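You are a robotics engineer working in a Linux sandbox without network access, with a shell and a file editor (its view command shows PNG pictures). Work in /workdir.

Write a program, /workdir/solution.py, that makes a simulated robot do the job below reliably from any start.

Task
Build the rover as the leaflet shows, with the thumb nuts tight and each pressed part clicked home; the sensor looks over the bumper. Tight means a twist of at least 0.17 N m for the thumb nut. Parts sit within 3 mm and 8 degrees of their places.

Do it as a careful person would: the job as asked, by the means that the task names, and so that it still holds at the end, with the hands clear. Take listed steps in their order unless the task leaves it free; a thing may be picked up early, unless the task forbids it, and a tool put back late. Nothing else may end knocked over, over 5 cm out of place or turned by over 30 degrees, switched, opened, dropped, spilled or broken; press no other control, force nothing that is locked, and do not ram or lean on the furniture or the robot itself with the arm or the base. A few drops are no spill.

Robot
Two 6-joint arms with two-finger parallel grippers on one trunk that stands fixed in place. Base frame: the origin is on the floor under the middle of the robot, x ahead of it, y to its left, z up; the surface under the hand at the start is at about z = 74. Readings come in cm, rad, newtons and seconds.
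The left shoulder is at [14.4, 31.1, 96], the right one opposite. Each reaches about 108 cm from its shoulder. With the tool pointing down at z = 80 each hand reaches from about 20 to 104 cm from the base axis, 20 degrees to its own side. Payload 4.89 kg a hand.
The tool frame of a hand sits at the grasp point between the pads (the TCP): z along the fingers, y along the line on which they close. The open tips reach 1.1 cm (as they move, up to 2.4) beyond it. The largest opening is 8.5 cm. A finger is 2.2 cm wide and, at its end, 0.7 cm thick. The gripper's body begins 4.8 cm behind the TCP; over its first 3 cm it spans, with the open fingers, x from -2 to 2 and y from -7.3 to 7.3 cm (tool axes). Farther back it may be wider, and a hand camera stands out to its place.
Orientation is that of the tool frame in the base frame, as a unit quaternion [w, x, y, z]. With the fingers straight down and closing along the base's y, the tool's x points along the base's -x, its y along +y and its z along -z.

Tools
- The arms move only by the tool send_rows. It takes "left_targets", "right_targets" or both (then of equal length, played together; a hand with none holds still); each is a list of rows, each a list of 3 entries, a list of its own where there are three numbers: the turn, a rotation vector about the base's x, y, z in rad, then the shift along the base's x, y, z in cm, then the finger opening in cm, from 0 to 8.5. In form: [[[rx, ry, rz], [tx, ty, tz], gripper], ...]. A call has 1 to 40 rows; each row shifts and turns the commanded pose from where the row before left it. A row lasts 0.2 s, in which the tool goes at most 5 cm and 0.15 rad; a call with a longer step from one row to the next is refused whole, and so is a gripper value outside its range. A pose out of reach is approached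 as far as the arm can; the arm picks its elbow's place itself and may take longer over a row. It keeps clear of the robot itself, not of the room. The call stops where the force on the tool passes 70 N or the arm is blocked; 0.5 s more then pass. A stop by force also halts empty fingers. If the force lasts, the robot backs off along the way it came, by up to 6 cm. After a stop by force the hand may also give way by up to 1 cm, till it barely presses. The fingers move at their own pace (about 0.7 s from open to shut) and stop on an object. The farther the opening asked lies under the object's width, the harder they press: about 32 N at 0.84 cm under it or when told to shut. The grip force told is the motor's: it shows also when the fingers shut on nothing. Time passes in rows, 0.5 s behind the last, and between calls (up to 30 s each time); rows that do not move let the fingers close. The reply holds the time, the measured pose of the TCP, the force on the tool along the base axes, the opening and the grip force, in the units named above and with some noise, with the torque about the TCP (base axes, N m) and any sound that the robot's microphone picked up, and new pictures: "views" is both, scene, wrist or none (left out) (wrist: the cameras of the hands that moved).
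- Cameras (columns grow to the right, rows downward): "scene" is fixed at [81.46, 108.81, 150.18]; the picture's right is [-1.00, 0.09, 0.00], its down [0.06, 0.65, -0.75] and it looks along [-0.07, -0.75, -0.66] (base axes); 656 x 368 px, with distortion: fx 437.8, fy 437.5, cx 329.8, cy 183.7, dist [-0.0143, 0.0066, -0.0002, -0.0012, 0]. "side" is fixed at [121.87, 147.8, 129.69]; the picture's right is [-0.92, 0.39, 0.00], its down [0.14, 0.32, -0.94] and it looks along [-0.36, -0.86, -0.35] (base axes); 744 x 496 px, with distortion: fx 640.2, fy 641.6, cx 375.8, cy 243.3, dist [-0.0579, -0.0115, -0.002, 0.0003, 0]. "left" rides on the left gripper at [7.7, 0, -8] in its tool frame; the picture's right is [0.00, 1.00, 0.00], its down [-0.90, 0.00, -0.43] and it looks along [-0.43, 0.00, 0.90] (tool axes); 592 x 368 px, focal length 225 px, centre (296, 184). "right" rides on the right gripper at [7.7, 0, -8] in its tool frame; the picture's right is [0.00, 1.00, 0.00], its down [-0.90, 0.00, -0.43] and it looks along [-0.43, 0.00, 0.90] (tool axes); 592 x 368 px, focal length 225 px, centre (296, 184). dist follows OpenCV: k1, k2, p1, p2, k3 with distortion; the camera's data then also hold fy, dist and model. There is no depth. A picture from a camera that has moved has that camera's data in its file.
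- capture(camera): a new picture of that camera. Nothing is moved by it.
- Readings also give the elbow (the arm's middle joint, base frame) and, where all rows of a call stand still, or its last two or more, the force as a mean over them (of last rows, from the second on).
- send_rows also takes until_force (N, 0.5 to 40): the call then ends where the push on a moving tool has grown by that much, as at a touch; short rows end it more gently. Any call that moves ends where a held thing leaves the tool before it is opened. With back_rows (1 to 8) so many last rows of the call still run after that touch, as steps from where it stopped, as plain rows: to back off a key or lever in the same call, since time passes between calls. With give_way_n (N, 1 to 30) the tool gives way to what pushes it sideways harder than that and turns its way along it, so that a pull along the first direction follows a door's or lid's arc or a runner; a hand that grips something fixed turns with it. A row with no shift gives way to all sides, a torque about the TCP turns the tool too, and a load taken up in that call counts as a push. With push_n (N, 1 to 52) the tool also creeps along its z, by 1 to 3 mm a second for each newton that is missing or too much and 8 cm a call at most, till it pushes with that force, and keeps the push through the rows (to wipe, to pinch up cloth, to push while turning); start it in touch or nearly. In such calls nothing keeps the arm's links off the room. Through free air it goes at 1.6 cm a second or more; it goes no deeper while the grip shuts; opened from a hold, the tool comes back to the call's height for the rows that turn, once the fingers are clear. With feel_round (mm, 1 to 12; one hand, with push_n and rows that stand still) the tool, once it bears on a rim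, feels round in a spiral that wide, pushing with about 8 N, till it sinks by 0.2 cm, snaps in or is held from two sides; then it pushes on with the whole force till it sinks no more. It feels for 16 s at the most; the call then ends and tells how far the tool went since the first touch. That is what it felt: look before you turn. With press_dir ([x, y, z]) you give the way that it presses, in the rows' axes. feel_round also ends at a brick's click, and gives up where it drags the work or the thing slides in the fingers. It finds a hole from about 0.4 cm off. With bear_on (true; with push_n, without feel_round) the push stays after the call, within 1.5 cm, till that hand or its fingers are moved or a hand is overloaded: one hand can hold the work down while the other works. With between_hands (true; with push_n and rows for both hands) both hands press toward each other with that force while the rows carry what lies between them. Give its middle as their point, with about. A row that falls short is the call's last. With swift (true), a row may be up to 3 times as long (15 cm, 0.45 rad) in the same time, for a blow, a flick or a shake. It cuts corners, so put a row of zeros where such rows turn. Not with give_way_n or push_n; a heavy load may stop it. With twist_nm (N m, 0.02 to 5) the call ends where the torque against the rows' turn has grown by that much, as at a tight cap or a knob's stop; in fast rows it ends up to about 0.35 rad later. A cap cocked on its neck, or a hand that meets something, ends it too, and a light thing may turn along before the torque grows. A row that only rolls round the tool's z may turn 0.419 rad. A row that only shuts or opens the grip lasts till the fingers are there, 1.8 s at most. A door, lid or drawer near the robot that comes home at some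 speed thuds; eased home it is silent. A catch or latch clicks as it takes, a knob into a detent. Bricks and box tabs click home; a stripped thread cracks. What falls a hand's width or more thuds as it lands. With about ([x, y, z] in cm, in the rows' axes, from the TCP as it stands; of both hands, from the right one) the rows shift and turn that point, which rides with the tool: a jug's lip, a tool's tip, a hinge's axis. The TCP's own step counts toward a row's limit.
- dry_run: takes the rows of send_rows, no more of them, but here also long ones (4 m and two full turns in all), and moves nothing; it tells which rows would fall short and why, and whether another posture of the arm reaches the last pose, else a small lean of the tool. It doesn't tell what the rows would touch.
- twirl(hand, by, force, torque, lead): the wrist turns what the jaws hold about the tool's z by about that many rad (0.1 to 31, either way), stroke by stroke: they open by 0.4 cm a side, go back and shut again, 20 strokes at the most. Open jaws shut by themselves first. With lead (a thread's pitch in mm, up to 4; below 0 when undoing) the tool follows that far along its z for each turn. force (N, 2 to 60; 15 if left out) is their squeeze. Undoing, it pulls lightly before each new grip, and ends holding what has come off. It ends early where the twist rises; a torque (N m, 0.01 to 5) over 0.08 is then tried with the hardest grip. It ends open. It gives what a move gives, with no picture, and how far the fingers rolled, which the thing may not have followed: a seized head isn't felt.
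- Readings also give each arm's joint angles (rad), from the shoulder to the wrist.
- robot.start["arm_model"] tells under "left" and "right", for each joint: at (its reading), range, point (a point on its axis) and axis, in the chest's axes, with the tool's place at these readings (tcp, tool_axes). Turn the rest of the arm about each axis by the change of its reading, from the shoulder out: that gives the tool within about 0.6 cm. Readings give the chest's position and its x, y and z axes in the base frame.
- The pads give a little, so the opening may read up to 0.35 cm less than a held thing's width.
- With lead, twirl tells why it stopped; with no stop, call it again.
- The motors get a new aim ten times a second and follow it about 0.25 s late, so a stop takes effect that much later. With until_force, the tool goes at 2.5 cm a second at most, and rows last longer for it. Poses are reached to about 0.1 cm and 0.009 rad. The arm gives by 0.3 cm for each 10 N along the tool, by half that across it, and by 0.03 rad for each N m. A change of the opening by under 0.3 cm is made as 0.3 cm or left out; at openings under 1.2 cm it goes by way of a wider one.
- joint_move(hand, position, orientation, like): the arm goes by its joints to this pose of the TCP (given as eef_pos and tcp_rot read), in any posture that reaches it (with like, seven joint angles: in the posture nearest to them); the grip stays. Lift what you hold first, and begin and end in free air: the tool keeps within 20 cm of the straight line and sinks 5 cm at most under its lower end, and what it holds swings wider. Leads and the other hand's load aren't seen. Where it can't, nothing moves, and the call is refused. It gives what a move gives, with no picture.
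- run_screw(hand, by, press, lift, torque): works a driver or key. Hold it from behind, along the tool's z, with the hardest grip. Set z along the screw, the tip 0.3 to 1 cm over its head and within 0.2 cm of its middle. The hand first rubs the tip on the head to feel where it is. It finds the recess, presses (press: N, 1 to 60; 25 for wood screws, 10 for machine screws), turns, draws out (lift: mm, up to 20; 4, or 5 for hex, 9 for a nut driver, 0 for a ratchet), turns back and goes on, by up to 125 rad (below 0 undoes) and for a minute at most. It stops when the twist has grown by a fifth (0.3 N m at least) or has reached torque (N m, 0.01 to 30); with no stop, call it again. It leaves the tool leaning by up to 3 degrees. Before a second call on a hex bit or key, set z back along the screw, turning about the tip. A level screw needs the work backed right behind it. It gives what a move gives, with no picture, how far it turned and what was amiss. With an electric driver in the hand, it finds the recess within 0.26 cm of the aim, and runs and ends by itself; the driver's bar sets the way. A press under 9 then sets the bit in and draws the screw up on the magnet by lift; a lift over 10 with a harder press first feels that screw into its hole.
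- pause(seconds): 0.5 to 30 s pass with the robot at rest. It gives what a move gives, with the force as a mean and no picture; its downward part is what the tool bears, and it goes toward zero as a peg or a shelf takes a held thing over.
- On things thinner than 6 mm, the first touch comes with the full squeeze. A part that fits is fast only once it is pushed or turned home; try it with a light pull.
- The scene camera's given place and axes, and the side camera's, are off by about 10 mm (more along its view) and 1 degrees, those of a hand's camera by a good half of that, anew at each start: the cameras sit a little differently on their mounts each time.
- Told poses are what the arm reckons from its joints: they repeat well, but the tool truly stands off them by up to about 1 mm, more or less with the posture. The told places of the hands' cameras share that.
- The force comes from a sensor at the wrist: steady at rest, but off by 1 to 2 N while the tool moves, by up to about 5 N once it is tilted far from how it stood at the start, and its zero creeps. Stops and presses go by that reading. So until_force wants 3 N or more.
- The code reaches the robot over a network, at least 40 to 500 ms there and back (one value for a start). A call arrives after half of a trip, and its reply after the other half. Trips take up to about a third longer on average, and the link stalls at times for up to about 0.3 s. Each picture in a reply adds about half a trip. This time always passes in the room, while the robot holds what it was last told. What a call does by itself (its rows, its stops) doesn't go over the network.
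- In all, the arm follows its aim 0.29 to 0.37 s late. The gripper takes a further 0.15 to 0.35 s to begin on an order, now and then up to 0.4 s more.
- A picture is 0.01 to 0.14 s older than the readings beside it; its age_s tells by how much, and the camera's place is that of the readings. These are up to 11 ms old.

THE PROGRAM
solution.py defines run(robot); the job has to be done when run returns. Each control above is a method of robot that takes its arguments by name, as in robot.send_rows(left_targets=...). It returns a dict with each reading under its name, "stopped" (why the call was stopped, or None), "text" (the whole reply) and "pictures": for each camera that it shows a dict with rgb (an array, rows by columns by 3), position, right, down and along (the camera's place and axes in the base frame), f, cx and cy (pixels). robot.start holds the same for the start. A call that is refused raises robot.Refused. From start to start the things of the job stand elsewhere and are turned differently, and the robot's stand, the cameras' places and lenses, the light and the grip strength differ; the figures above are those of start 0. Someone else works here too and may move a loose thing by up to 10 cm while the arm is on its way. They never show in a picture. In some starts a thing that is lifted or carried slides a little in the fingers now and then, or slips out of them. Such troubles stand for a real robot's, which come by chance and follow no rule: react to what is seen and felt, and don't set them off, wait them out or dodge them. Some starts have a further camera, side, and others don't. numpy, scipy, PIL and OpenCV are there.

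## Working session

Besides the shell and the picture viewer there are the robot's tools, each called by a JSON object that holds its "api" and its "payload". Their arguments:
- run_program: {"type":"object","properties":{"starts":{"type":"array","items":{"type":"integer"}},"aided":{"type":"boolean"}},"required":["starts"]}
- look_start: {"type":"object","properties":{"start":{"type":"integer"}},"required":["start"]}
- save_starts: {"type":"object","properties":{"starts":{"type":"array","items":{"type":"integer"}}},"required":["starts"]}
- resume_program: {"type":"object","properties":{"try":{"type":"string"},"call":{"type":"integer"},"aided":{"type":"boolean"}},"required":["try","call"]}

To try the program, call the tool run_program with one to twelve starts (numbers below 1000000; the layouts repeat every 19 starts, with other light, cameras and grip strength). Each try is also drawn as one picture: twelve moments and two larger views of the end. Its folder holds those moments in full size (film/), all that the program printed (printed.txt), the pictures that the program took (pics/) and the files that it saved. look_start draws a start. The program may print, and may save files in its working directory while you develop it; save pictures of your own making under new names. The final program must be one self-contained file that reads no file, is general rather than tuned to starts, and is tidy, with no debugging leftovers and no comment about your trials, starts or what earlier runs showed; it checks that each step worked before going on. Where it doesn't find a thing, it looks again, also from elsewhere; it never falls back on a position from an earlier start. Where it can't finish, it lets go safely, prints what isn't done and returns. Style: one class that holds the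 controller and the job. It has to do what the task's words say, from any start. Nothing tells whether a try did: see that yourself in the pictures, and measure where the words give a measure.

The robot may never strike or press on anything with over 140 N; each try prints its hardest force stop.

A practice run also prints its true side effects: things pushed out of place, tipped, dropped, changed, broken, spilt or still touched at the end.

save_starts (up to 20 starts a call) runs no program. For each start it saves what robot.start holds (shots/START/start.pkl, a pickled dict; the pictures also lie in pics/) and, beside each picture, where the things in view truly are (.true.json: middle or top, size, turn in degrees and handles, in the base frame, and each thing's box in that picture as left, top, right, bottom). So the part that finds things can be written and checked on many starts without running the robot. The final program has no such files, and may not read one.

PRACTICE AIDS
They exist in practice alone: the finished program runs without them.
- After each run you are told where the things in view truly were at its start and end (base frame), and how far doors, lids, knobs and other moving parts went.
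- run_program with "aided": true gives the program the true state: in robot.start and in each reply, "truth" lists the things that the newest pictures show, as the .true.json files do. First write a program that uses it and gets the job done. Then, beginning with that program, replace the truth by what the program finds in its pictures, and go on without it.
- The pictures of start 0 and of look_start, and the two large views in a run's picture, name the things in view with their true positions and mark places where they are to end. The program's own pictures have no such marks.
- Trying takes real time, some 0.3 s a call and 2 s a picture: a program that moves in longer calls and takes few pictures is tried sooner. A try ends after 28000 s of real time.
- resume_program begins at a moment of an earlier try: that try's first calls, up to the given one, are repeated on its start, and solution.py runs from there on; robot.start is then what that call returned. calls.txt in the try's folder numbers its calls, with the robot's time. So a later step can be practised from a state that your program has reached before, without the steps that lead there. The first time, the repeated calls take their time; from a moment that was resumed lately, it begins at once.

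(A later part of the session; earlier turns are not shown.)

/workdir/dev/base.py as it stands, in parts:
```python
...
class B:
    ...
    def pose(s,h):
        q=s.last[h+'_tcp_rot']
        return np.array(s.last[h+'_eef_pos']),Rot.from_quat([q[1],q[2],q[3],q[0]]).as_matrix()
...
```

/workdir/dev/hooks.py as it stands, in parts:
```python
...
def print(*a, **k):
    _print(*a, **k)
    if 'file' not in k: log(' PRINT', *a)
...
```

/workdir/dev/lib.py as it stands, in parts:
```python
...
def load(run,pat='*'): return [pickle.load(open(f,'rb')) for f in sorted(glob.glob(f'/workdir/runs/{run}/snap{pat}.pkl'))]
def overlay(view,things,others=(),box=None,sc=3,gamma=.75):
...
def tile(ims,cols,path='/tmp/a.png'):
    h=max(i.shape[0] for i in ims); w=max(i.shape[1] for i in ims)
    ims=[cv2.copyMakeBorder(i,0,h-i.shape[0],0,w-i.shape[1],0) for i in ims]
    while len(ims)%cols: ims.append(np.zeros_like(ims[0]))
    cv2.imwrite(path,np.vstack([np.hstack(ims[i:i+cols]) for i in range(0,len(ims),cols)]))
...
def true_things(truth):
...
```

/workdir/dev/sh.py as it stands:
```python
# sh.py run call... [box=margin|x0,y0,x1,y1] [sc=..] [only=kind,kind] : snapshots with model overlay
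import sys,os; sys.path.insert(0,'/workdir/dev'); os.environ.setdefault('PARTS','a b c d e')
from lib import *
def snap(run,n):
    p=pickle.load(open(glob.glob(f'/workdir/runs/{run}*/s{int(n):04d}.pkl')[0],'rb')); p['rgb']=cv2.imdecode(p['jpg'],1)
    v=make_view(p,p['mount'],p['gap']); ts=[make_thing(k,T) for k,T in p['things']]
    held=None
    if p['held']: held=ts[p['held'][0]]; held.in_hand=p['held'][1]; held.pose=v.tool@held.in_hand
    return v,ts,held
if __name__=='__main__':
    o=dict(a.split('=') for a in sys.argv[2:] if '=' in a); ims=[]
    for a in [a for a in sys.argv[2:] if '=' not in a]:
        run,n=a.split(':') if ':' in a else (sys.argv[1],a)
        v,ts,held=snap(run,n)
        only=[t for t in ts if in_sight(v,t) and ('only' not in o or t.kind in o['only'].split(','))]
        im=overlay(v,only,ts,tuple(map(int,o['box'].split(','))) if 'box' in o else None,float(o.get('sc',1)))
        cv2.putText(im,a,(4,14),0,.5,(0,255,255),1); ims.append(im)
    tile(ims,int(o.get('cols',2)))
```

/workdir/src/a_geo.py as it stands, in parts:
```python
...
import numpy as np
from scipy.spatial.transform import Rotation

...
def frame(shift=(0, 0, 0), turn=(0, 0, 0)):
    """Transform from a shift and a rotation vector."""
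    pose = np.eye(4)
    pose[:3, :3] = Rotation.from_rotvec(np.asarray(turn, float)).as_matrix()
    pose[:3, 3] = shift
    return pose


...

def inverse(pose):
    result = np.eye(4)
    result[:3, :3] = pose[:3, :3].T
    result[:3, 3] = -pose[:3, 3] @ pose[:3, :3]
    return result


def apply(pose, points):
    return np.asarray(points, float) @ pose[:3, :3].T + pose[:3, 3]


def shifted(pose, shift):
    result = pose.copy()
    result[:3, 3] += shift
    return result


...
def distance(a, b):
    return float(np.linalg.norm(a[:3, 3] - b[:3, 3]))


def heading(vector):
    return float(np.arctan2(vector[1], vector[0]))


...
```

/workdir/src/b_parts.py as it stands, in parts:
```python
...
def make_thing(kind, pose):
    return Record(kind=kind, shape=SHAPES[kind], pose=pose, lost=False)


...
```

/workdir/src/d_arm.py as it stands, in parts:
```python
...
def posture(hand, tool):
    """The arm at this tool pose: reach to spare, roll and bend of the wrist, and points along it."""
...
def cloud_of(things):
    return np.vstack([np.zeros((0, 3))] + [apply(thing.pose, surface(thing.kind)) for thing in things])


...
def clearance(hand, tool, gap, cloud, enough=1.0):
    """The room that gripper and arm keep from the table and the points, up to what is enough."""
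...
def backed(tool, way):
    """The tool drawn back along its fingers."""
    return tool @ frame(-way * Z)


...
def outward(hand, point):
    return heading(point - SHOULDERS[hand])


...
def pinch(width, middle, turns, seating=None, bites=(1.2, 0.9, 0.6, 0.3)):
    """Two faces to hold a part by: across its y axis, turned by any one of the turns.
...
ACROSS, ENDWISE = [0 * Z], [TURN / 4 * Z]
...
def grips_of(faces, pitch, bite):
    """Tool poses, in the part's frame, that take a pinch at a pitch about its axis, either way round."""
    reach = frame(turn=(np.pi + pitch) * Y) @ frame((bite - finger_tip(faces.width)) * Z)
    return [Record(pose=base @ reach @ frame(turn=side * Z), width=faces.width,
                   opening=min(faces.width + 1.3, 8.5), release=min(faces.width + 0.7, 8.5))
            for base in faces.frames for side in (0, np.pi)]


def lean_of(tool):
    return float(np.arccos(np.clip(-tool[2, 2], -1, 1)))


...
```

```bash
cd /workdir; for r in 20 21; do sed -n '/== 12_nut/,$p' runs/018_start$r/log.txt | sed -e 's/send_ l //; s/ STOP : the force on the tool changed.*/ TOUCH/; s/  */ /g' | cut -c1-210 | head -$((r==20?48:62)); echo; done
```

```text
== 12_nut after call 332 cpu 46 wall 07:10:22 633 {'send_rows': 533, 'capture': 56}
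 pick nut at [49.29 14.47 74. ] w2.5 lean0 spare41.9 roll0.0
 #333 t548.6 n9 [-35.32 -15. -5.35] -> [49.3, 14.5, 81.19] F[ 0. -0.5 0. ] M[0.04 0.03 0.01] g3.79/0.0 
 #334 look
 shows nut True d [ 0.03 -0.04 -0. ] r[ 0. -0. -0.]
 #335 t549.8 n1 [ 0.03 -0.04 -1. ] -> [49.35, 14.37, 80.25] F[ 0.2 -0.5 0.1] M[0.06 0.03 0.03] g3.79/0.0 
 #336 t552.0 n7 [ 0. 0. -3.5] {'until_force': 8} -> [49.4, 14.35, 76.73] F[ 0.6 -0.9 -0.4] M[0.13 0.1 0.01] g3.79/0.1 
 #337 t553.9 n1 [0. 0. 0.] -> [49.39, 14.36, 76.72] F[ 0.4 -0.8 -0.1] M[0.12 0.06 0.01] g2.47/39.0 
 #338 t555.3 n3 [0. 0. 3.] -> [49.36, 14.37, 79.77] F[ 0.2 -0.3 -0.7] M[0.04 0.04 0. ] g2.47/38.6 
 #339 t556.7 n2 [0. 0. 5.34] -> [49.34, 14.37, 85.08] F[ 0.4 -0.5 -0.8] M[0.06 0.07 0.01] g2.47/38.2 
 #340 t560.0 n13 [34.85 23.16 0.64] -> [84.2, 37.54, 85.72] F[-0.2 -0.5 -0.1] M[ 0.06 -0.03 0.02] g2.47/39.1 
 #341 t561.4 n3 [ 0. 0. -1.5] -> [84.17, 37.56, 84.27] F[ 0.1 -0.4 -0.2] M[0.04 0.01 0.02] g2.47/38.6 
 #342 look
 load nut sup0.50 d [-0. -0. -0.02] r[-0. -0.2 0. ]
 track True sup0.44 d [ 0.01 -0.01 0. ] r[-0. 0. 0.2]
 #343 t562.8 n1 [-0.03 -0. -0.09] -> [84.19, 37.56, 84.15] F[ 0.5 -0.8 0. ] M[0.11 0.06 0.04] g2.47/39.1 
 #344 t565.4 n13 [ 0. 0. -2.45] {'until_force': 5} -> [84.2, 37.56, 82.63] F[ 0.4 -0.8 0.4] M[0.14 0.03 0.01] g2.47/38.4 TOUCH
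 #345 t633.7 twirl l n0 {'hand': 'left', 'by': 31, 'lead': 0.8, 'torque': 0.07} -> [84.2, 37.29, 82.43] F[ 0.3 -0.3 0.3] M[0.05 0.06 0.03] g3.72/0.1 {'fingers rolled': 19.722, 'strokes': 7} 
 #346 t640.0 n28 [0. 0. 0.] -> [84.21, 37.29, 82.41] F[ 0.5 -0.6 -0.1] M[0.06 0.1 0.02] g3.72/0.1 
 #347 t716.3 twirl l n0 {'hand': 'left', 'by': 31, 'lead': 0.8, 'torque': 0.07} -> [84.18, 37.25, 82.24] F[ 0.6 -0.4 0.2] M[0.06 0.1 0. ] g3.77/0.0 {'fingers rolled': 17.401, 'strokes': 8} STOP o the torque ask
 #348 t717.9 n1 [0. 0. 0.] -> [84.18, 37.25, 82.24] F[ 0.8 -0.4 0.4] M[0.06 0.13 0. ] g2.47/39.1 
 #349 t719.2 n3 [0 0 0] {'push_n': 5} -> [84.18, 37.25, 82.24] F[-1.1 -0.2 5.8] M[0.04 0.12 0. ] g2.47/39.2 
 #350 t720.2 n1 [0. 0. 0.] -> [84.18, 37.25, 82.24] F[-1.2 -0.4 5.9] M[0.04 0.12 0.15] g2.47/38.2 
 #351 t721.1 n1 [0. 0. 0.] -> [84.18, 37.26, 82.24] F[-1. -1.3 5.6] M[0.15 0.15 0.15] g2.47/39.2 
 #352 t722.1 n1 [0. 0. 0.] -> [84.18, 37.26, 82.24] F[-1.3 -0.4 6.2] M[0.01 0.1 0.19] g2.47/38.6 
 #353 t723.1 n1 [0. 0. 0.] -> [84.18, 37.27, 82.24] F[-1.4 -0.3 6. ] M[0.03 0.12 0.25] g2.47/38.8 
 #354 t724.2 n2 [0 0 0] {'push_n': 1} -> [84.18, 37.27, 82.24] F[ 1. 0.8 -0.1] M[0.02 0.05 0.14] g2.47/39.1 
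 #355 t725.6 n1 [0. 0. 0.] -> [84.18, 37.27, 82.24] F[ 0.3 -0.5 0. ] M[0.06 0.06 0.02] g3.77/0.0 
 TIGHTEN True [0. 0.15 0.15 0.19 0.25]
 #356 t727.2 n4 [0.04 0.03 4.5 ] -> [84.23, 37.28, 86.7] F[ 1. -0.8 -0.4] M[0.1 0.15 0. ] g3.77/0.2 
 #357 look
 track True sup0.56 d [ 0.04 0.05 -0. ] r[-0. 0. -1.4]
 #358 t729.6 n6 [1.4 1.31 4.27] -> [85.6, 38.61, 91.01] F[ 0.4 -0.8 0.4] M[0.11 0.08 0. ] g3.77/0.1 
 #359 look
 track False sup0.13 d [0. 0. 0.] r[-0. 0. -0.]
 #360 t733.3 n12 [-0.15 -2.62 0. ] -> [85.51, 35.95, 90.98] F[ 0.4 -0.8 0.3] M[0.09 0.09 0.01] g3.77/0.0 
 #361 look
 track False sup0.19 d [0. 0. 0.] r[-0. 0. -0.]
 PRINT Setback: the nut does not sit in its place.
 RECOVER
 #362 t734.7 n1 [0. 0. 0.] -> [85.52, 35.96, 90.98] F[ 0.5 -0.8 0.4] M[0.09 0.11 0.01] g4.37/0.1 
 #363 t737.5 n6 [0.02 0. 5. ] {'until_force': 15} -> [85.51, 35.95, 95.98] F[-0.1 -0.5 -0.2] M[ 0.05 -0.01 0.01] g4.37/0.0 
 #364 t739.0 n1 [0. 0. 0.] -> [85.51, 35.95, 95.98] F[ 0.2 -0.6 -0.2] M[0.06 0.03 0.01] g8.52/0.0 
 FIND AGAIN nut
 #365 t741.0 n6 [-1.5 1.43 -3.17] -> [84.0, 37.42, 92.8] F[ 0.9 -0.7 0.4] M[0.09 0.16 0.02] g8.52/0.1 
 #366 look
 #367 t743.9 n9 [ 0.13 -0.22 0. ] -> [84.06, 37.22, 92.78] F[ 0.8 -0.6 0. ] M[0.07 0.13 0.01] g8.52/0.1 
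 #368 look

== 12_nut after call 317 cpu 45 wall 07:10:03 614 {'send_rows': 521, 'capture': 50}
 pick nut at [46.83 16.36 74. ] w2.5 lean0 spare45.1 roll-0.1
 #318 t521.3 n10 [-39.36 -13.81 -5.39] -> [46.77, 16.43, 81.14] F[0.4 0.5 1.1] M[-0.08 0.05 0.01] g3.8/0.0 
 #319 look
 shows nut True d [ 0.06 0.03 -0. ] r[-0. -0. -0.]
 #320 t522.4 n1 [ 0.07 -0.02 -1. ] -> [46.87, 16.41, 80.12] F[0.2 0. 0.6] M[-0.03 0. 0.04] g3.8/0.0 
 #321 t524.6 n7 [ 0. -0. -3.5] {'until_force': 8} -> [46.85, 16.43, 76.62] F[ 0.8 -0.2 0.8] M[-0.01 0.09 0.02] g3.8/0.0 
 #322 t525.9 n1 [0. 0. 0.] -> [46.85, 16.43, 76.63] F[0.9 0. 0.9] M[-0.01 0.11 0.02] g2.52/33.7 
 #323 t527.3 n3 [0. 0. 3.] -> [46.88, 16.41, 79.62] F[-0.2 0. -0.9] M[-0.02 -0.03 0. ] g2.52/33.4 
 #324 t528.6 n2 [0. 0. 5.34] -> [46.82, 16.42, 84.98] F[ 0.3 -0.6 -0.1] M[0.07 0.03 0. ] g2.52/33.5 
 #325 t531.8 n12 [40.47 21.72 0.6 ] -> [87.31, 38.1, 85.6] F[ 0. -0.3 -0.3] M[ 0.02 -0.05 0.03] g2.52/33.8 
 #326 t533.1 n3 [ 0. 0. -1.5] -> [87.29, 38.12, 84.06] F[-0.4 -0.2 0.7] M[ 0.02 -0.08 0.02] g2.52/33.8 
 #327 look
 load nut sup0.51 d [-0.02 0.03 0.01] r[-0.1 -0.3 -0.1]
 track True sup0.60 d [ 0.06 0.04 -0. ] r[0. 0. 0.1]
 #328 t534.5 n1 [-0.01 -0.04 0.04] -> [87.29, 38.12, 84.15] F[ 0.1 -0.2 0.7] M[ 0.02 -0.01 0.01] g2.52/34.2 
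 #329 t537.0 n12 [ 0. 0. -2.36] {'until_force': 5} -> [87.31, 38.08, 82.59] F[-0.3 -0.5 1.6] M[ 0.06 -0.09 0.01] g2.48/33.5 TOUCH
 #330 t603.4 twirl l n0 {'hand': 'left', 'by': 31, 'lead': 0.8, 'torque': 0.07} -> [87.33, 38.04, 82.36] F[ 0. 0.5 -0.1] M[-0.08 -0.03 0.01] g3.76/0.0 {'fingers rolled': 19.722, 'strokes': 7} 
 #331 t609.8 n28 [0. 0. 0.] -> [87.34, 37.99, 82.37] F[ 0.1 -0.4 0.3] M[ 0.03 -0.02 0.02] g3.8/0.1 
 #332 t685.6 twirl l n0 {'hand': 'left', 'by': 31, 'lead': 0.8, 'torque': 0.07} -> [87.46, 38.03, 82.28] F[-0.5 -0.4 0.1] M[ 0.05 -0.12 0. ] g3.72/0.0 {'fingers rolled': 17.855, 'strokes': 8} STOP o the torque 
 #333 t687.0 n1 [0. 0. 0.] -> [87.46, 38.03, 82.28] F[-0.3 -0.3 0.1] M[ 0.04 -0.1 0.02] g2.4/34.2 
 #334 t688.3 n3 [0 0 0] {'push_n': 5} -> [87.46, 38.03, 82.28] F[-1.9 -0.6 5.8] M[ 0.04 -0.07 0.03] g2.4/33.1 
 #335 t689.4 n1 [0. 0. 0.] -> [87.46, 38.04, 82.28] F[-1.8 -0.3 5.8] M[-0.02 -0.03 0.11] g2.4/34.1 
 #336 t690.4 n1 [0. 0. 0.] -> [87.47, 38.04, 82.28] F[-1.8 -0.5 5.9] M[ 0.03 -0.04 0.12] g2.4/34.5 
 #337 t691.3 n1 [0. 0. 0.] -> [87.47, 38.04, 82.28] F[-1.3 -0.6 6. ] M[0.02 0.02 0.16] g2.4/33.4 
 #338 t692.2 n1 [0. 0. 0.] -> [87.47, 38.05, 82.27] F[-1.5 -1.1 5.7] M[ 0.08 -0.01 0.22] g2.4/33.5 
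 #339 t693.2 n1 [0. 0. 0.] -> [87.47, 38.04, 82.26] F[-1.2 -0.6 5.6] M[0.14 0.02 0.25] g2.44/34.0 
 #340 t694.3 n2 [0 0 0] {'push_n': 1} -> [87.47, 38.04, 82.26] F[ 0.1 -0.9 0.5] M[ 0.28 -0.09 0.08] g2.44/34.0 
 #341 t695.7 n1 [0. 0. 0.] -> [87.47, 38.03, 82.27] F[ 0.1 -0.5 0.3] M[ 0.05 -0.01 0.01] g3.84/0.1 
 TIGHTEN True [0. 0.11 0.12 0.16 0.22 0.25]
 #342 t697.2 n4 [-0.05 0.04 4.51] -> [87.41, 38.01, 86.73] F[-0.3 -0.4 -0.3] M[ 0.04 -0.08 -0.01] g3.84/0.3 
 #343 look
 track True sup0.58 d [-0.08 0.13 -0. ] r[ 0. -0. -0.5]
 #344 t699.8 n7 [1.42 1.17 4.53] -> [88.79, 39.28, 91.33] F[-0.5 -0.5 -0.3] M[ 0.04 -0.11 0.01] g3.84/0.1 
 #345 look
 track True sup0.53 d [ 0.01 -0.08 0. ] r[ 0. -0. -0.2]
 INSPECT nut None sup0.27 [-0.03 0.13 -0.01] r[-0.1 -0. -0. ] clicks 5
== 13_nut after call 345 cpu 47 wall 07:14:55 905 {'send_rows': 568, 'capture': 53, 'twirl': 239}
 pick nut at [46.33 10.56 74. ] w2.5 lean0 spare42.1 roll0.0
 #346 t704.2 n12 [-42.52 -28.69 -10.14] -> [46.32, 10.54, 81.2] F[ 0.4 -0.1 0.5] M[-0.02 0.04 0.01] g3.84/0.1 
 #347 look
 shows nut True d [ 0.07 -0.03 -0. ] r[-0. -0. -0.]
 #348 t705.3 n1 [ 0.08 -0.02 -1. ] -> [46.44, 10.57, 80.24] F[-0.3 -0.6 1.1] M[ 0.07 -0.07 0.02] g3.84/0.0 
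 #349 t707.5 n7 [ 0. -0. -3.5] {'until_force': 8} -> [46.44, 10.53, 76.7] F[ 0.1 -0.1 0.8] M[ 0. -0.01 0.01] g3.84/0.0 
 #350 t708.8 n1 [0. 0. 0.] -> [46.44, 10.53, 76.69] F[-0.2 0.1 0.9] M[-0.03 -0.05 0.02] g2.48/34.0 
 #351 t710.2 n3 [0. 0. 3.] -> [46.41, 10.55, 79.69] F[ 0. -0.7 -0.4] M[ 0.09 -0.04 0. ] g2.48/33.8 
 #352 t713.8 n14 [32.51 23.61 6.44] -> [78.91, 34.22, 86.16] F[-0.3 -0.6 -0.1] M[ 0.06 -0.09 0.01] g2.48/34.0 
 #353 t715.1 n3 [ 0. 0. -1.5] -> [78.94, 34.25, 84.64] F[0.1 0. 1.2] M[-0.02 -0.02 0.02] g2.48/33.8 
 #354 look
 load nut sup0.51 d [-0.02 0.04 0.05] r[-0.2 -0.3 0. ]
 track False sup0.01 d [0. 0. 0.] r[ 0. -0. 0.]
 #355 t719.2 n12 [ 7.38 -2.41 6.55] -> [86.29, 31.83, 91.25] F[ 0. -0.3 0.1] M[ 0.03 -0.04 0.01] g2.48/34.3 
 #356 look
 track False sup0.00 d [0. 0. 0.] r[ 0. -0. 0.]
 #357 t722.6 n9 [-0.49 0.95 0. ] -> [85.89, 32.79, 91.28] F[-0.6 -0.7 0.5] M[ 0.08 -0.11 0.01] g2.48/33.8 
 #358 look
 track True sup0.35 d [-0.1 -0.03 -0. ] r[-0. 0. 0.3]
 #359 t724.8 n3 [-7.52 1.66 -4.1 ] -> [78.36, 34.46, 87.14] F[-0.5 -0.6 -0.2] M[ 0.09 -0.11 0.01] g2.48/33.5 
 #360 t726.2 n3 [ 0. 0. -1.5] -> [78.39, 34.47, 85.66] F[-0.8 -1.1 0.4] M[ 0.15 -0.13 0.03] g2.48/33.4 
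 #361 look
 load nut sup0.53 d [-0.01 0.01 0.01] r[-0.1 -0.1 0. ]
 track False sup0.00 d [0. 0. 0.] r[-0. 0. 0.]
```

```bash
cd /workdir; python3 dev/sh.py 018_start20 357 359 361 018_start21:354 018_start21:356 018_start21:358 sc=1.3 cols=2 only=chassis,deck,nut,wheel,bumper,spacer,clip,motor,battery
```

```text
(no output)
```

View /tmp/a.png

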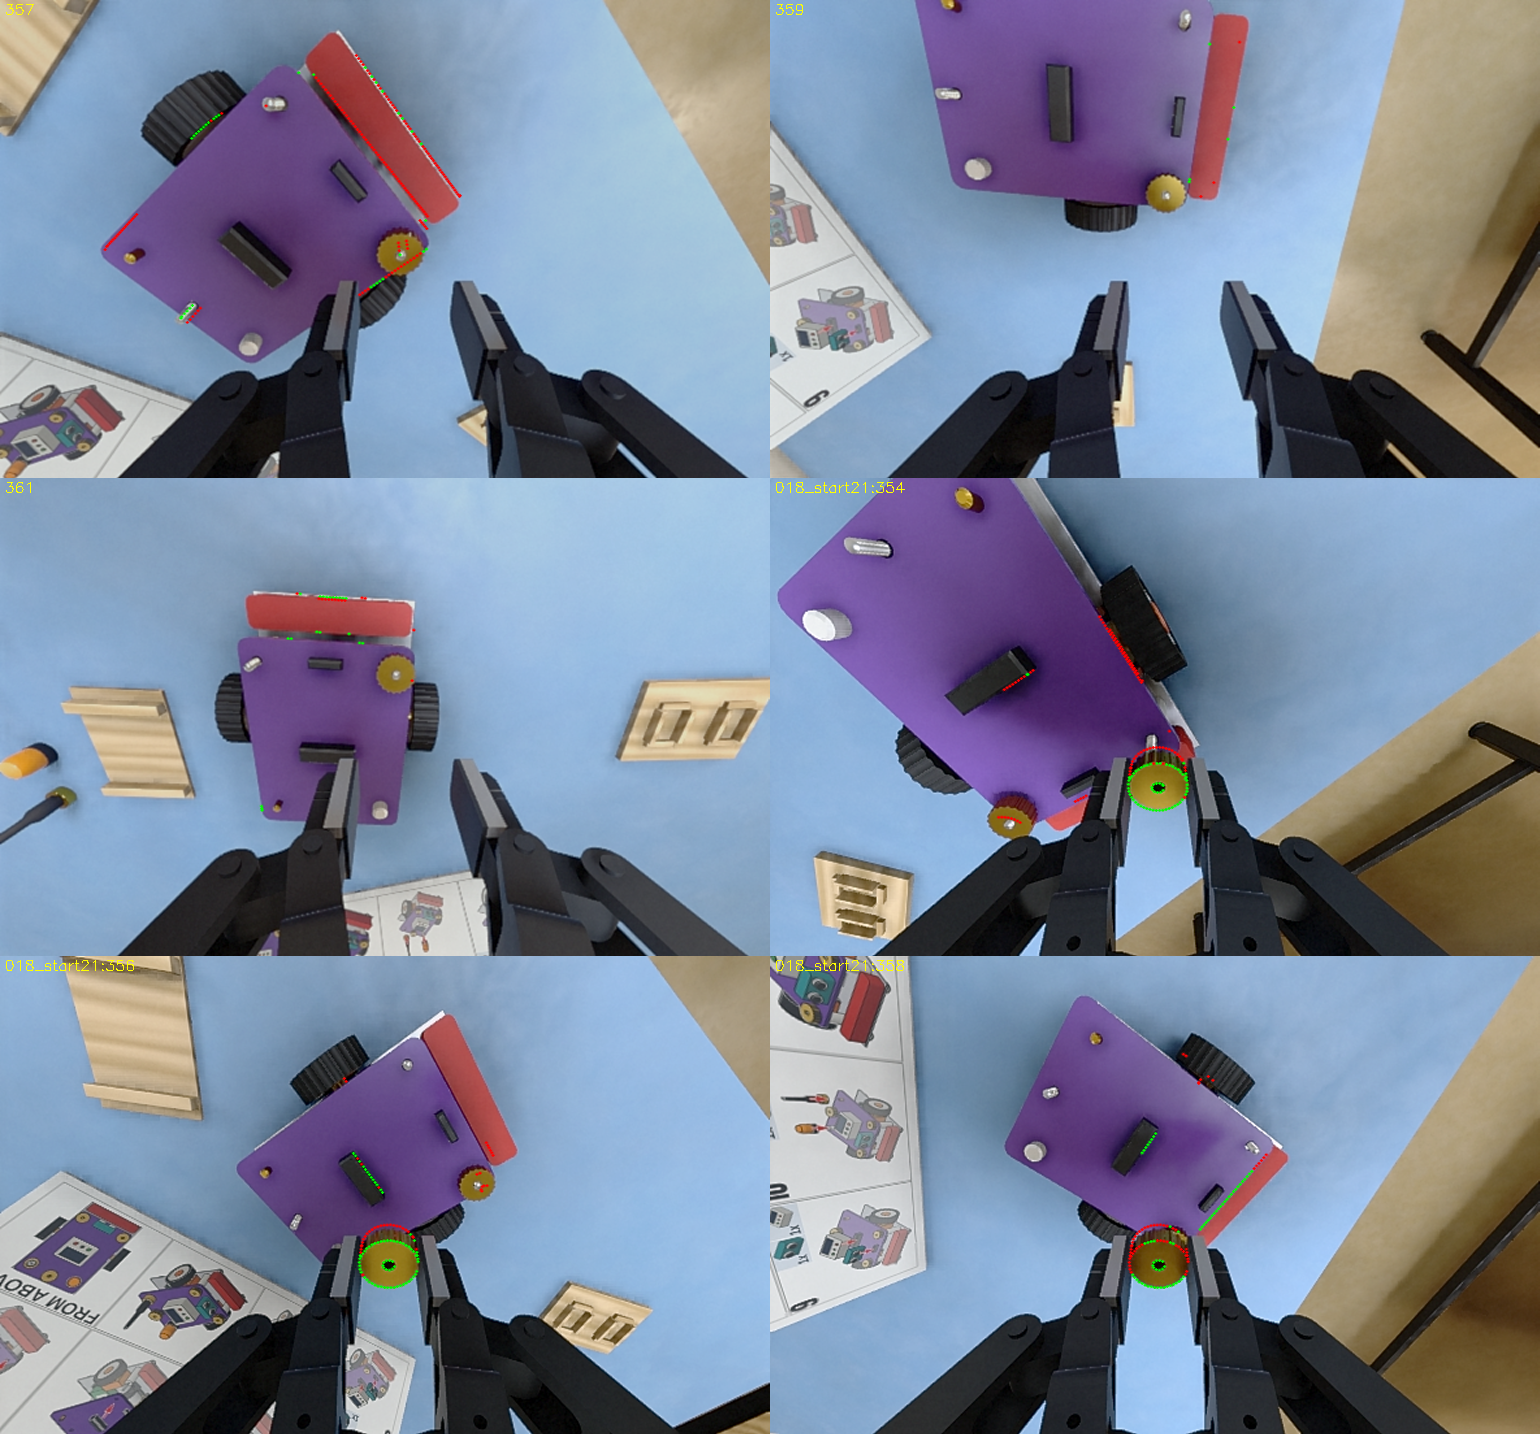

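```bash
cd /workdir; cat > /tmp/m.py <<'E'
import sys; sys.path.insert(0,'/workdir/dev')
from sh import *
import glob
for f in sorted(glob.glob('/workdir/runs/018_start21/state_*')):
    d,n=pickle.load(open(f,'rb')); P=d['rover'][0].pose[:3,:3]; print(f[-18:], np.abs(P@P.T-np.eye(3)).max())
E
python3 /tmp/m.py; dev/lg 018_start20 "heard|feel_round|push_n': (7|2|3|4)|^ (track|load|INSPECT|pick)|==" 150 | head -150
```

```text
state_00_motor.pkl 1.7763568394002505e-15
state_01_motor.pkl 1.509903313490213e-14
/state_02_clip.pkl 1.389999226830696e-13
/state_03_clip.pkl 1.2538858840116518e-12
state_04_wheel.pkl 1.1292966561882167e-11
state_05_wheel.pkl 3.049622776529759e-10
tate_06_bumper.pkl 8.234597670409016e-09
ate_07_battery.pkl 7.411758096154131e-08
tate_08_spacer.pkl 6.67291951028659e-07
tate_09_spacer.pkl 6.0056876531877634e-06
tate_10_spacer.pkl 5.405203287511817e-05
/state_11_deck.pkl 0.00048658104402421465
1/state_12_nut.pkl 0.004387517001936292
1/state_13_nut.pkl 0.12540958307679317
rt21/state_end.pkl 0.4255392030187459
== 00_motor after call 18 cpu 20 wall 07:00:48 59 {'send_rows': 31, 'capture': 9}
 pick motor at [94.84 40.26 74. ] w2.4 lean0 spare3.8 roll2.2
 load motor sup0.44 d [ 0.02 -0.02 -0.02] r[0. 1.3 0. ]
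 track True sup0.56 d [ 0.01 -0. -0. ] r[ 0. -0. -0.1]
 track True sup0.62 d [-0.02 -0.01 -0. ] r[0. 0. 0.1]
 INSPECT motor None sup0.60 [ 0.12 0.07 -0.06] r[0.3 0.6 0. ] clicks 0
== 01_motor after call 34 cpu 21 wall 07:01:25 96 {'send_rows': 64, 'capture': 12}
 pick motor at [99.64 31.85 74. ] w6.75 lean10 spare2.5 roll0.5
 load motor sup0.49 d [-0.02 0.07 -0. ] r[ 0.1 0.5 -0. ]
 load motor sup0.49 d [-0.03 0. 0.01] r[-0.2 -0.3 0.2]
 pick motor at [79.93 1.26 74. ] w2.4 lean0 spare7.9 roll2.3
 load motor sup0.46 d [-0.06 0.01 -0.05] r[ 0. -0.2 -0.6]
 track True sup0.50 d [-0.02 0. -0. ] r[ 0. 0. -0.]
 #61 t116.2 n5 [0 0 0] {'push_n': 7} -> [79.74, 28.18, 79.97] F[-0.4 -0.6 -0.2] g2.4/38.5 
 track True sup0.59 d [-0.06 -0.02 -0. ] r[ 0. 0. -0.1]
 INSPECT motor None sup0.62 [ 0.03 -0.03 -0.02] r[-0.6 1.2 -0. ] clicks 0
== 02_clip after call 66 cpu 23 wall 07:02:29 159 {'send_rows': 119, 'capture': 18}
 pick clip at [84.56 48.36 74. ] w4.2 lean0 spare13.7 roll-1.0
 load clip sup0.55 d [-0.06 0.04 0.07] r[-0.5 -0.3 0.1]
 track True sup0.58 d [ 0.05 0.01 -0. ] r[0. 0. 0.1]
 #82 t145.8 n5 [0 0 0] {'push_n': 20} -> [86.93, 33.81, 79.56] F[-5.5 -0.2 18.4] g4.2/39.1 {'heard': 'snap'} 
 track True sup0.56 d [-0.04 -0.02 -0. ] r[ 0. 0. -0.]
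 INSPECT clip None sup0.65 [-0.02 -0. -0.12] r[ 0.1 0.1 -0.4] clicks 1
== 03_clip after call 86 cpu 24 wall 07:03:05 196 {'send_rows': 152, 'capture': 21}
 pick clip at [92.83 48.46 74. ] w4.2 lean0 spare5.4 roll-0.6
 load clip sup0.55 d [-0.05 0.05 0.1 ] r[-0.3 -0.5 -0.2]
 track True sup0.51 d [ 0. 0.02 -0. ] r[ 0. -0. 0.1]
 #102 t173.3 n5 [0 0 0] {'push_n': 20} -> [79.76, 28.24, 79.58] F[-4.7 0.5 18.5] g4.2/39.2 {'heard': 'snap'} 
 track True sup0.53 d [ 0.01 -0.03 -0. ] r[ 0. -0. -0.1]
 INSPECT clip None sup0.71 [-0.01 0.02 -0.08] r[0.2 0.8 0.2] clicks 2
== 04_wheel after call 106 cpu 25 wall 07:03:41 232 {'send_rows': 184, 'capture': 23}
 pick wheel at [107.24 48.39 77.62] w5.6 lean40 spare1.4 roll-0.5
 load wheel sup0.63 d [ 0.02 0. -0.05] r[-0.3 0.1 0.2]
 load wheel sup0.59 d [-0.01 0.01 0.01] r[-0.5 -0.1 0.3]
 pick wheel at [79.93 1.26 76.8 ] w5.6 lean0 spare8.1 roll-0.9
 load wheel sup0.64 d [0.02 0.02 0.05] r[0.3 1.4 0.1]
 track True sup0.47 d [ 0.02 -0.02 -0. ] r[ 0. -0. 0.1]
 track True sup0.58 d [-0.2 0.06 -0. ] r[-0. -0. 0.]
 INSPECT wheel None sup0.55 [ 0.07 -0.05 0.08] r[0. 0.8 0.4] clicks 2
 #143 t243.1 n1 [0. 0. 0.] -> [80.09, 28.37, 79.14] F[ 0.2 -0.2 3.4] g7.37/38.7 {'heard': 'snap'} 
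 track True sup0.57 d [-0.03 -0.02 -0. ] r[-0. -0. -0.1]
 INSPECT wheel None sup0.53 [ 0.02 -0.04 0.11] r[0.1 0.6 0.6] clicks 3
== 05_wheel after call 146 cpu 30 wall 07:05:01 311 {'send_rows': 254, 'capture': 29}
 pick wheel at [111.6 51.84 77.62] w5.6 lean42 spare0.5 roll-0.6
 load wheel sup0.65 d [ 0.02 0.02 -0.03] r[ 0.1 0.1 -0.1]
 load wheel sup0.62 d [-0.02 0.01 0.04] r[ 0.3 -0.7 -0.1]
 pick wheel at [79.93 1.26 76.8 ] w5.6 lean0 spare8.1 roll-0.9
 load wheel sup0.65 d [ 0.05 0.01 -0.01] r[-0. 0.3 -0. ]
 track True sup0.54 d [ 0.04 0.01 -0. ] r[ 0. -0. -0.]
 track True sup0.52 d [ 0.18 -0.02 -0. ] r[-0. -0. 0.4]
 INSPECT wheel None sup0.58 [0.04 0.08 0.11] r[ 0.1 0.4 -0.1] clicks 3
 #183 t314.5 n1 [0. 0. 0.] -> [86.67, 33.69, 79.11] F[-2.5 -2.4 3. ] g7.37/38.7 {'heard': 'snap'} 
 track True sup0.51 d [-0.02 0.01 -0. ] r[-0. -0. -0.]
 INSPECT wheel None sup0.60 [0.03 0.04 0.08] r[ 0.2 0.9 -0.4] clicks 4
== 06_bumper after call 186 cpu 36 wall 07:06:23 394 {'send_rows': 324, 'capture': 35}
 pick bumper at [92.81 59.89 74. ] w2.2 lean0 spare3.9 roll-0.8
 pick bumper at [95.67 65.25 74. ] w2.2 lean5 spare1.4 roll-0.7
 load bumper sup0.68 d [0.03 0.02 0.02] r[-0.1 -0.2 -0.1]
 load bumper sup0.72 d [ 0.01 -0.02 0.01] r[-0.1 0. 0.2]
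 pick bumper at [79.93 1.26 74. ] w2.2 lean0 spare8.2 roll0.2
 load bumper sup0.73 d [-0.03 0. -0.02] r[ 0. -0.3 -0. ]
 track True sup0.46 d [ 0. -0.03 0. ] r[-0. -0. -0.]
 #219 t367.9 n5 [0 0 0] {'push_n': 20} -> [78.67, 36.85, 78.42] F[-1.5 0.1 18.1] g2.21/39.3 
 #220 t369.6 n5 [0 0 0] {'push_n': 30} -> [78.61, 36.85, 78.37] F[-7.6 -0.6 29. ] g2.21/38.7 {'heard': 'snap'} 
 track True sup0.50 d [0. 0.01 0. ] r[-0. 0. 0.]
 INSPECT bumper None sup0.72 [-0.03 0.01 -0.05] r[ 0.2 0.3 -0. ] clicks 5
== 07_battery after call 224 cpu 38 wall 07:07:23 454 {'send_rows': 376, 'capture': 40}
 pick battery at [104.03 59.99 74. ] w3.4 lean20 spare2.5 roll0.0
 load battery sup0.48 d [0.02 0.02 0.01] r[0.2 0.5 0.4]
 load battery sup0.27 d [-0.02 0. 0.02] r[-0. 0. -0.1]
 pick battery at [79.93 1.26 74. ] w7.0 lean0 spare8.2 roll-0.9
 load battery sup0.45 d [-0.02 0.03 0.05] r[-0.1 -0.5 -0. ]
 track True sup0.41 d [-0.01 -0.02 -0. ] r[ 0. 0. -0.1]
 #255 t421.2 n5 [0 0 0] {'push_n': 7} -> [86.13, 27.28, 78.87] F[-0.1 -0.4 6.1] g7.01/39.0 
 #258 t428.4 n5 [0 0 0] {'push_n': 10, 'feel_round': 4} -> [86.12, 27.18, 78.09] F[ 0.5 -0.3 0.8] g7.01/38.6 {' since the first touch': [0.0, -0.11, -
 track True sup0.48 d [ 0.09 0.04 -0. ] r[-0. -0. -0.3]
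 INSPECT battery None sup0.67 [ 0.03 -0.1 0.03] r[-2. -0.6 -0.7] clicks 5
== 08_spacer after call 263 cpu 41 wall 07:08:23 514 {'send_rows': 428, 'capture': 46}
 pick spacer at [58. 30.47 74. ] w1.6 lean0 spare39.6 roll0.1
 load spacer sup0.64 d [ 0.05 -0. -0. ] r[-0. 0.5 -0. ]
 track True sup0.49 d [-0.05 -0. 0. ] r[ 0. -0. -0.]
 track True sup0.44 d [ 0.02 -0.04 -0. ] r[ 0. -0. 0.]
 INSPECT spacer None sup0.54 [-0.06 -0.01 0.06] r[ 0.2 -0. -0. ] clicks 5
== 09_spacer after call 279 cpu 42 wall 07:08:48 539 {'send_rows': 450, 'capture': 48}
 pick spacer at [59.95 24.61 74. ] w1.6 lean0 spare36.1 roll0.0
 load spacer sup0.68 d [ 0.03 -0. -0. ] r[0.1 0.3 0. ]
 track True sup0.56 d [-0.04 0.03 0. ] r[0. 0. 0.]
 #293 t481.2 n5 [0 0 0] {'push_n': 7} -> [76.79, 31.81, 84.94] F[ 0.8 -1.1 0.2] g1.49/38.9 
 track True sup0.54 d [-0.02 -0.04 0. ] r[ 0. 0. -0.2]
 INSPECT spacer None sup0.58 [ 0. -0.08 0.05] r[ 0.1 -0.2 0. ] clicks 5
== 10_spacer after call 298 cpu 43 wall 07:09:29 580 {'send_rows': 488, 'capture': 51}
 pick spacer at [66.9 27.5 74. ] w1.6 lean0 spare30.1 roll0.1
 load spacer sup0.63 d [ 0.02 -0.02 -0.03] r[ 0.2 0.3 -0. ]
 track True sup0.51 d [0.03 0.03 0. ] r[-0. -0. 0.]
 track True sup0.49 d [-0. -0.01 0. ] r[-0. -0. -0.]
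 INSPECT spacer None sup0.69 [-0.03 -0.06 0.03] r[ 0. -0.1 -0. ] clicks 5
== 11_deck after call 315 cpu 45 wall 07:09:57 608 {'send_rows': 512, 'capture': 53}
 pick deck at [71.55 14.52 75.6 ] w1.2 lean0 spare21.2 roll-0.9
 load deck sup0.57 d [ 0.06 0.02 -0.01] r[-0.1 0.1 -0.2]
 track True sup0.39 d [-0. 0.02 0. ] r[-0. 0. -0.2]
 track True sup0.55 d [-0.04 -0.04 0. ] r[-0. 0. 0.]
 INSPECT deck None sup0.69 [-0.01 -0. 0.02] r[-0.2 -0.1 -0.1] clicks 5
== 12_nut after call 332 cpu 46 wall 07:10:22 633 {'send_rows': 533, 'capture': 56}
 pick nut at [49.29 14.47 74. ] w2.5 lean0 spare41.9 roll0.0
 load nut sup0.50 d [-0. -0. -0.02] r[-0. -0.2 0. ]
 track True sup0.44 d [ 0.01 -0.01 0. ] r[-0. 0. 0.2]
 track True sup0.56 d [ 0.04 0.05 -0. ] r[-0. 0. -1.4]
 track False sup0.13 d [0. 0. 0.] r[-0. 0. -0.]
 track False sup0.19 d [0. 0. 0.] r[-0. 0. -0.]
== end after call 425 cpu 54 wall 07:16:25 996 {'send_rows': 643, 'capture': 82, 'twirl': 219}
```

```bash
cd /workdir; python3 - <<'E'
p='src/a_geo.py'; s=open(p).read()
a=s.index("def inverse(pose):"); b=s.index("def apply(")
s=s[:a]+s[b:]
s=s.replace("from scipy.spatial","from numpy.linalg import inv as inverse\nfrom scipy.spatial")
open(p,'w').write(s)
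E
cat dev/g1.py dev/g2.py; ls shots | head -30
```

```text
from lib import *
from base import ik
T=pointing(.3,.5); T[:3,3]=(90,30,80); print(vars(posture('left',T)),ik('left',T[:3,3],T[:3,:3]))
T=pointing(.3,.5); T[:3,3]=(70,10,80); print(vars(posture('right',T)),ik('right',T[:3,3],T[:3,:3]))
for h in SHOULDERS: print(posture(h,T@frame(turn=.2*Z)).roll-posture(h,T).roll)
print({k:len(surface(k)) for k in SHAPES})
SE={'motor':[upright(3.975,0,1.65),upright(-3.975,0,1.65,np.pi)],'clip':[upright(4.5,0,1.5),upright(-4.5,0,1.5)],'wheel':[upright(7.15,0,2.85),upright(-7.15,0,2.85,np.pi)],'bumper':[upright(0,-7.5,1.5)],'battery':[upright(0,4.7,1.5)],'spacer':[upright(x,y,1.5) for x,y in STUDS],'deck':[upright(0,1.7,5.1)],'nut':[upright(x,y,5.5) for x,y in STUDS],'sensor':[upright(0,-4.8,5.5)],'controller':[upright(0,2,5.5)],'beacon':[upright(-4.2,7.4,5.5)],'antenna':[upright(4.2,7.4,5.5)]}
for k in range(1,13):
    M,T=pickle.load(open(f'w{k}.pkl','rb')); T=[make_thing(*a) for a in T]; ch=T[0]
    r=[t for t in T if t.kind=='full rack'][0]; r.kind='rack'; r.shape=SHAPES['rack']
    if r.pose[0,0]<0: r.pose=r.pose@frame(turn=np.pi*Z)
    T+=[make_thing('wheel',r.pose@upright(*s,np.pi*(s[0]<0))) for s in RACK_SLOTS]
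    out=[]; t0=time.time()
    for kind,seats in SE.items():
        for t,seat in zip(sorted([t for t in T if t.kind==kind],key=lambda t:t.pose[0,3]),seats):
            cloud=cloud_of([o for o in T if o is not t]); tg=ch.pose@seat
            g=seating_grips(t,tg,cloud)
            if not g:
                c=carrying_grip(t,cloud); rad=np.linalg.norm(t.pose[:2,3]-(6,42))
                out.append(f'{kind} r{rad:.0f} '+(f'lean{np.degrees(lean_of(t.pose@c.pose)):.0f} w{c.width} s{posture("left",t.pose@c.pose).spare:.1f} c{clearance("left",t.pose@c.pose,c.opening,cloud):.1f}' if c else 'NONE'))
                t.pose=upright(60,45,t.pose[2,3],.5)
                if not seating_grips(t,tg,cloud): out.append('NOSEAT')
            t.pose=tg
    print(k,round(time.time()-t0),out)
from lib import *
# best spare for far wheels over all 19 layouts
for k in range(19):
    f=[f for f in glob.glob(f'/workdir/shots/{k}/pics/*scene.true.json')][0]
    T=true_things(json.load(open(f))['things']); W=sorted([t for t in T if t.kind=='wheel'],key=lambda t:t.pose[0,3])
    if not W: print(k,'none'); continue
    w=W[-1]
    if w.pose[0,0]<0: w.pose=w.pose@frame(turn=np.pi*Z)
    rad=np.linalg.norm(w.pose[:2,3]-(6,42)); off=np.degrees(heading(w.pose[:3,0])-outward('left',w.pose[:3,3]))
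    res=[]
    for name,P,bite in(('tread',[pinch(apply(frame(turn=r*X),Y),5.6,(-.3,0,0)) for r in np.radians(np.arange(-45,46,5))],.4),('face',[pinch(X,1.8,(0,0,0))],-1.2)):
        best=(-9,)
        for p in P:
            for pitch in np.radians(np.arange(-65,66,5)):
                for g in grips_of(p,pitch,bite):
                    if name=='tread':
                        ax=p.axes[0]; fingers=apply(frame(turn=pitch*ax),np.cross(ax,X)); s=np.sign(g.pose[:3,1]@ax)
                        g.pose=frame(p.middle+(bite-finger_tip(5.6))*fingers); g.pose[:3,:3]=np.c_[np.cross(s*ax,fingers),s*ax,fingers]
                    tool=w.pose@g.pose; a=posture('left',tool)
                    if abs(a.roll)<2.9 and a.spare>best[0] and lean_of(tool)<1.05: best=(round(a.spare,2),int(np.degrees(pitch)),int(np.degrees(np.arcsin(p.axes[0][2]))),int(np.degrees(lean_of(tool))),round(a.chain[:,2].min(),1))
        res.append((name,*map(float,best)))
    print(k,len(W),f'r{rad:.1f} off{off:.0f}',res)
0
1
10
11
12
13
14
15
16
17
18
2
3
4
5
6
7
8
9
```

```bash
cd /workdir; cat > dev/g3.py <<'E'
from lib import *
def layout(k):
    T=[]
    for f in glob.glob(f'/workdir/shots/{k}/pics/*.true.json'):
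        for t in true_things(json.load(open(f))['things']):
            if not any(distance(t.pose,o.pose)<.5 for o in T): T.append(t)
    return T
if __name__=='__main__':
  for k in range(19):
    T=layout(k); W=sorted([t for t in T if t.kind=='wheel'],key=lambda t:t.pose[0,3])
    if len(W)<2: print(k,'none'); continue
    w=W[-1]
    if w.pose[0,0]<0: w.pose=w.pose@frame(turn=np.pi*Z)
    rack=make_thing('rack',shifted(w.pose@frame((-2.75,0,0)),-3.62*Z))
    cloud=cloud_of([t for t in T if t.kind in('battery','bumper')]+[rack])
    rad=np.linalg.norm(w.pose[:2,3]-(6,42)); off=np.degrees(heading(w.pose[:3,0])-outward('left',w.pose[:3,3]))
    res=[]
    for name,P in(('tread',[pinch(5.6,(-.4,0,0),np.outer(np.radians(range(-45,46,5)),X),bites=(.4,))]),('face',[pinch(1.8,(0,0,0),ENDWISE,bites=(-1.4,))])):
        opts=[]
        for p in P:
            for pitch in np.radians(np.arange(-75,76,5)):
                for g in grips_of(p,pitch,p.bites[0]):
                    tool=w.pose@g.pose; a=posture('left',tool)
                    if abs(a.roll)<2.9 and a.spare>-3: opts.append((a.spare,pitch,g,tool,a))
        for sp,pitch,g,tool,a in sorted(opts,key=lambda o:-o[0]):
            c=min(clearance('left',backed(tool,d),g.opening,cloud) for d in(0,1.5,3.5))
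            if c>.2: res.append(f'{name} spare{sp:.1f} pitch{np.degrees(pitch):.0f} lean{np.degrees(lean_of(tool)):.0f} roll{np.degrees(np.arcsin(tool[2,1])):.0f} c{c:.1f} askew{a.askew:.2f}'); break
    print(k,f'r{rad:.1f} off{off:.0f}',res)
E
cd dev; python3 g3.py
```

```text
0 r106.5 off27 ['tread spare2.3 pitch-50 lean54 roll25 c0.3 askew0.01']
1 r106.1 off36 ['tread spare2.4 pitch-40 lean48 roll-30 c0.3 askew0.04', 'face spare-2.7 pitch60 lean60 roll0 c1.0 askew0.83']
2 r105.9 off55 ['tread spare1.1 pitch-20 lean40 roll-35 c0.2 askew0.13', 'face spare1.7 pitch60 lean60 roll0 c1.0 askew0.69']
3 r107.6 off22 ['tread spare1.5 pitch-55 lean59 roll25 c0.3 askew0.03']
4 r105.1 off15 ['tread spare4.2 pitch-55 lean59 roll25 c0.3 askew0.16']
5 r107.6 off44 ['tread spare0.3 pitch-40 lean48 roll-30 c0.3 askew0.10', 'face spare-2.1 pitch60 lean60 roll0 c1.0 askew0.78']
6 r105.2 off20 ['tread spare4.0 pitch-55 lean59 roll25 c0.3 askew0.07']
7 r105.7 off54 ['tread spare1.3 pitch-20 lean40 roll-35 c0.2 askew0.14', 'face spare1.7 pitch55 lean55 roll0 c1.0 askew0.66']
8 r104.9 off45 ['tread spare2.9 pitch-40 lean48 roll-30 c0.3 askew0.12', 'face spare0.8 pitch60 lean60 roll0 c1.0 askew0.78']
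9 r107.2 off51 ['tread spare-0.0 pitch-35 lean45 roll-30 c0.3 askew0.12', 'face spare-0.4 pitch55 lean55 roll0 c1.0 askew0.69']
10 r107.1 off20 ['tread spare2.1 pitch-55 lean59 roll25 c0.3 askew0.07']
11 r107.2 off21 ['tread spare1.9 pitch-55 lean59 roll25 c0.3 askew0.04']
12 r106.1 off13 ['tread spare3.2 pitch-55 lean59 roll25 c0.3 askew0.20']
13 r105.7 off47 ['tread spare1.9 pitch-40 lean48 roll-30 c0.3 askew0.14', 'face spare0.3 pitch60 lean60 roll0 c1.0 askew0.77']
14 r106.6 off47 ['tread spare0.9 pitch-40 lean48 roll-30 c0.3 askew0.15', 'face spare-0.6 pitch60 lean60 roll0 c1.0 askew0.76']
15 r103.4 off32 ['tread spare5.2 pitch-40 lean48 roll-30 c0.3 askew0.09', 'face spare-0.9 pitch60 lean60 roll0 c1.0 askew0.85']
16 r106.1 off63 ['tread spare0.7 pitch-20 lean40 roll-35 c0.2 askew0.02', 'face spare2.9 pitch60 lean60 roll0 c1.0 askew0.59']
17 r107.6 off17 ['tread spare1.6 pitch-55 lean59 roll25 c0.3 askew0.12']
18 r102.4 off39 ['tread spare5.9 pitch-40 lean48 roll-30 c0.3 askew0.01', 'face spare1.9 pitch60 lean60 roll0 c1.0 askew0.82']
```

```bash
cd /workdir; cat > /tmp/m.py <<'E'
import sys; sys.path.insert(0,'/workdir/dev')
from sh import *
ims=[]
for run in ('018_start20','018_start21','006_start0'):
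    d,n=pickle.load(open(glob.glob(f'/workdir/runs/{run}/state_00*')[0],'rb'))
    fs=sorted(glob.glob(f'/workdir/runs/{run}/s0*.pkl'))
    L=[make_thing(t.kind,t.pose) for t in d['things'] if t.kind=='leaflet']
    print(run,L[0].pose[:3,3],np.degrees(heading(L[0].pose[:3,0])))
    for k in (0,1,7):
        v,_,_=snap(run,int(fs[k][-8:-4])); v.pose=v.told@d['mount']
        ims.append(overlay(v,L,[],None,1))
tile(ims,3)
E
python3 /tmp/m.py
```

```text
018_start20 [102.311  13.334  74.   ] -123.7579793981101
018_start21 [98.968 17.149 74.   ] -135.56845992272613
006_start0 [95.794 22.213 74.   ] -127.81169112292312
```

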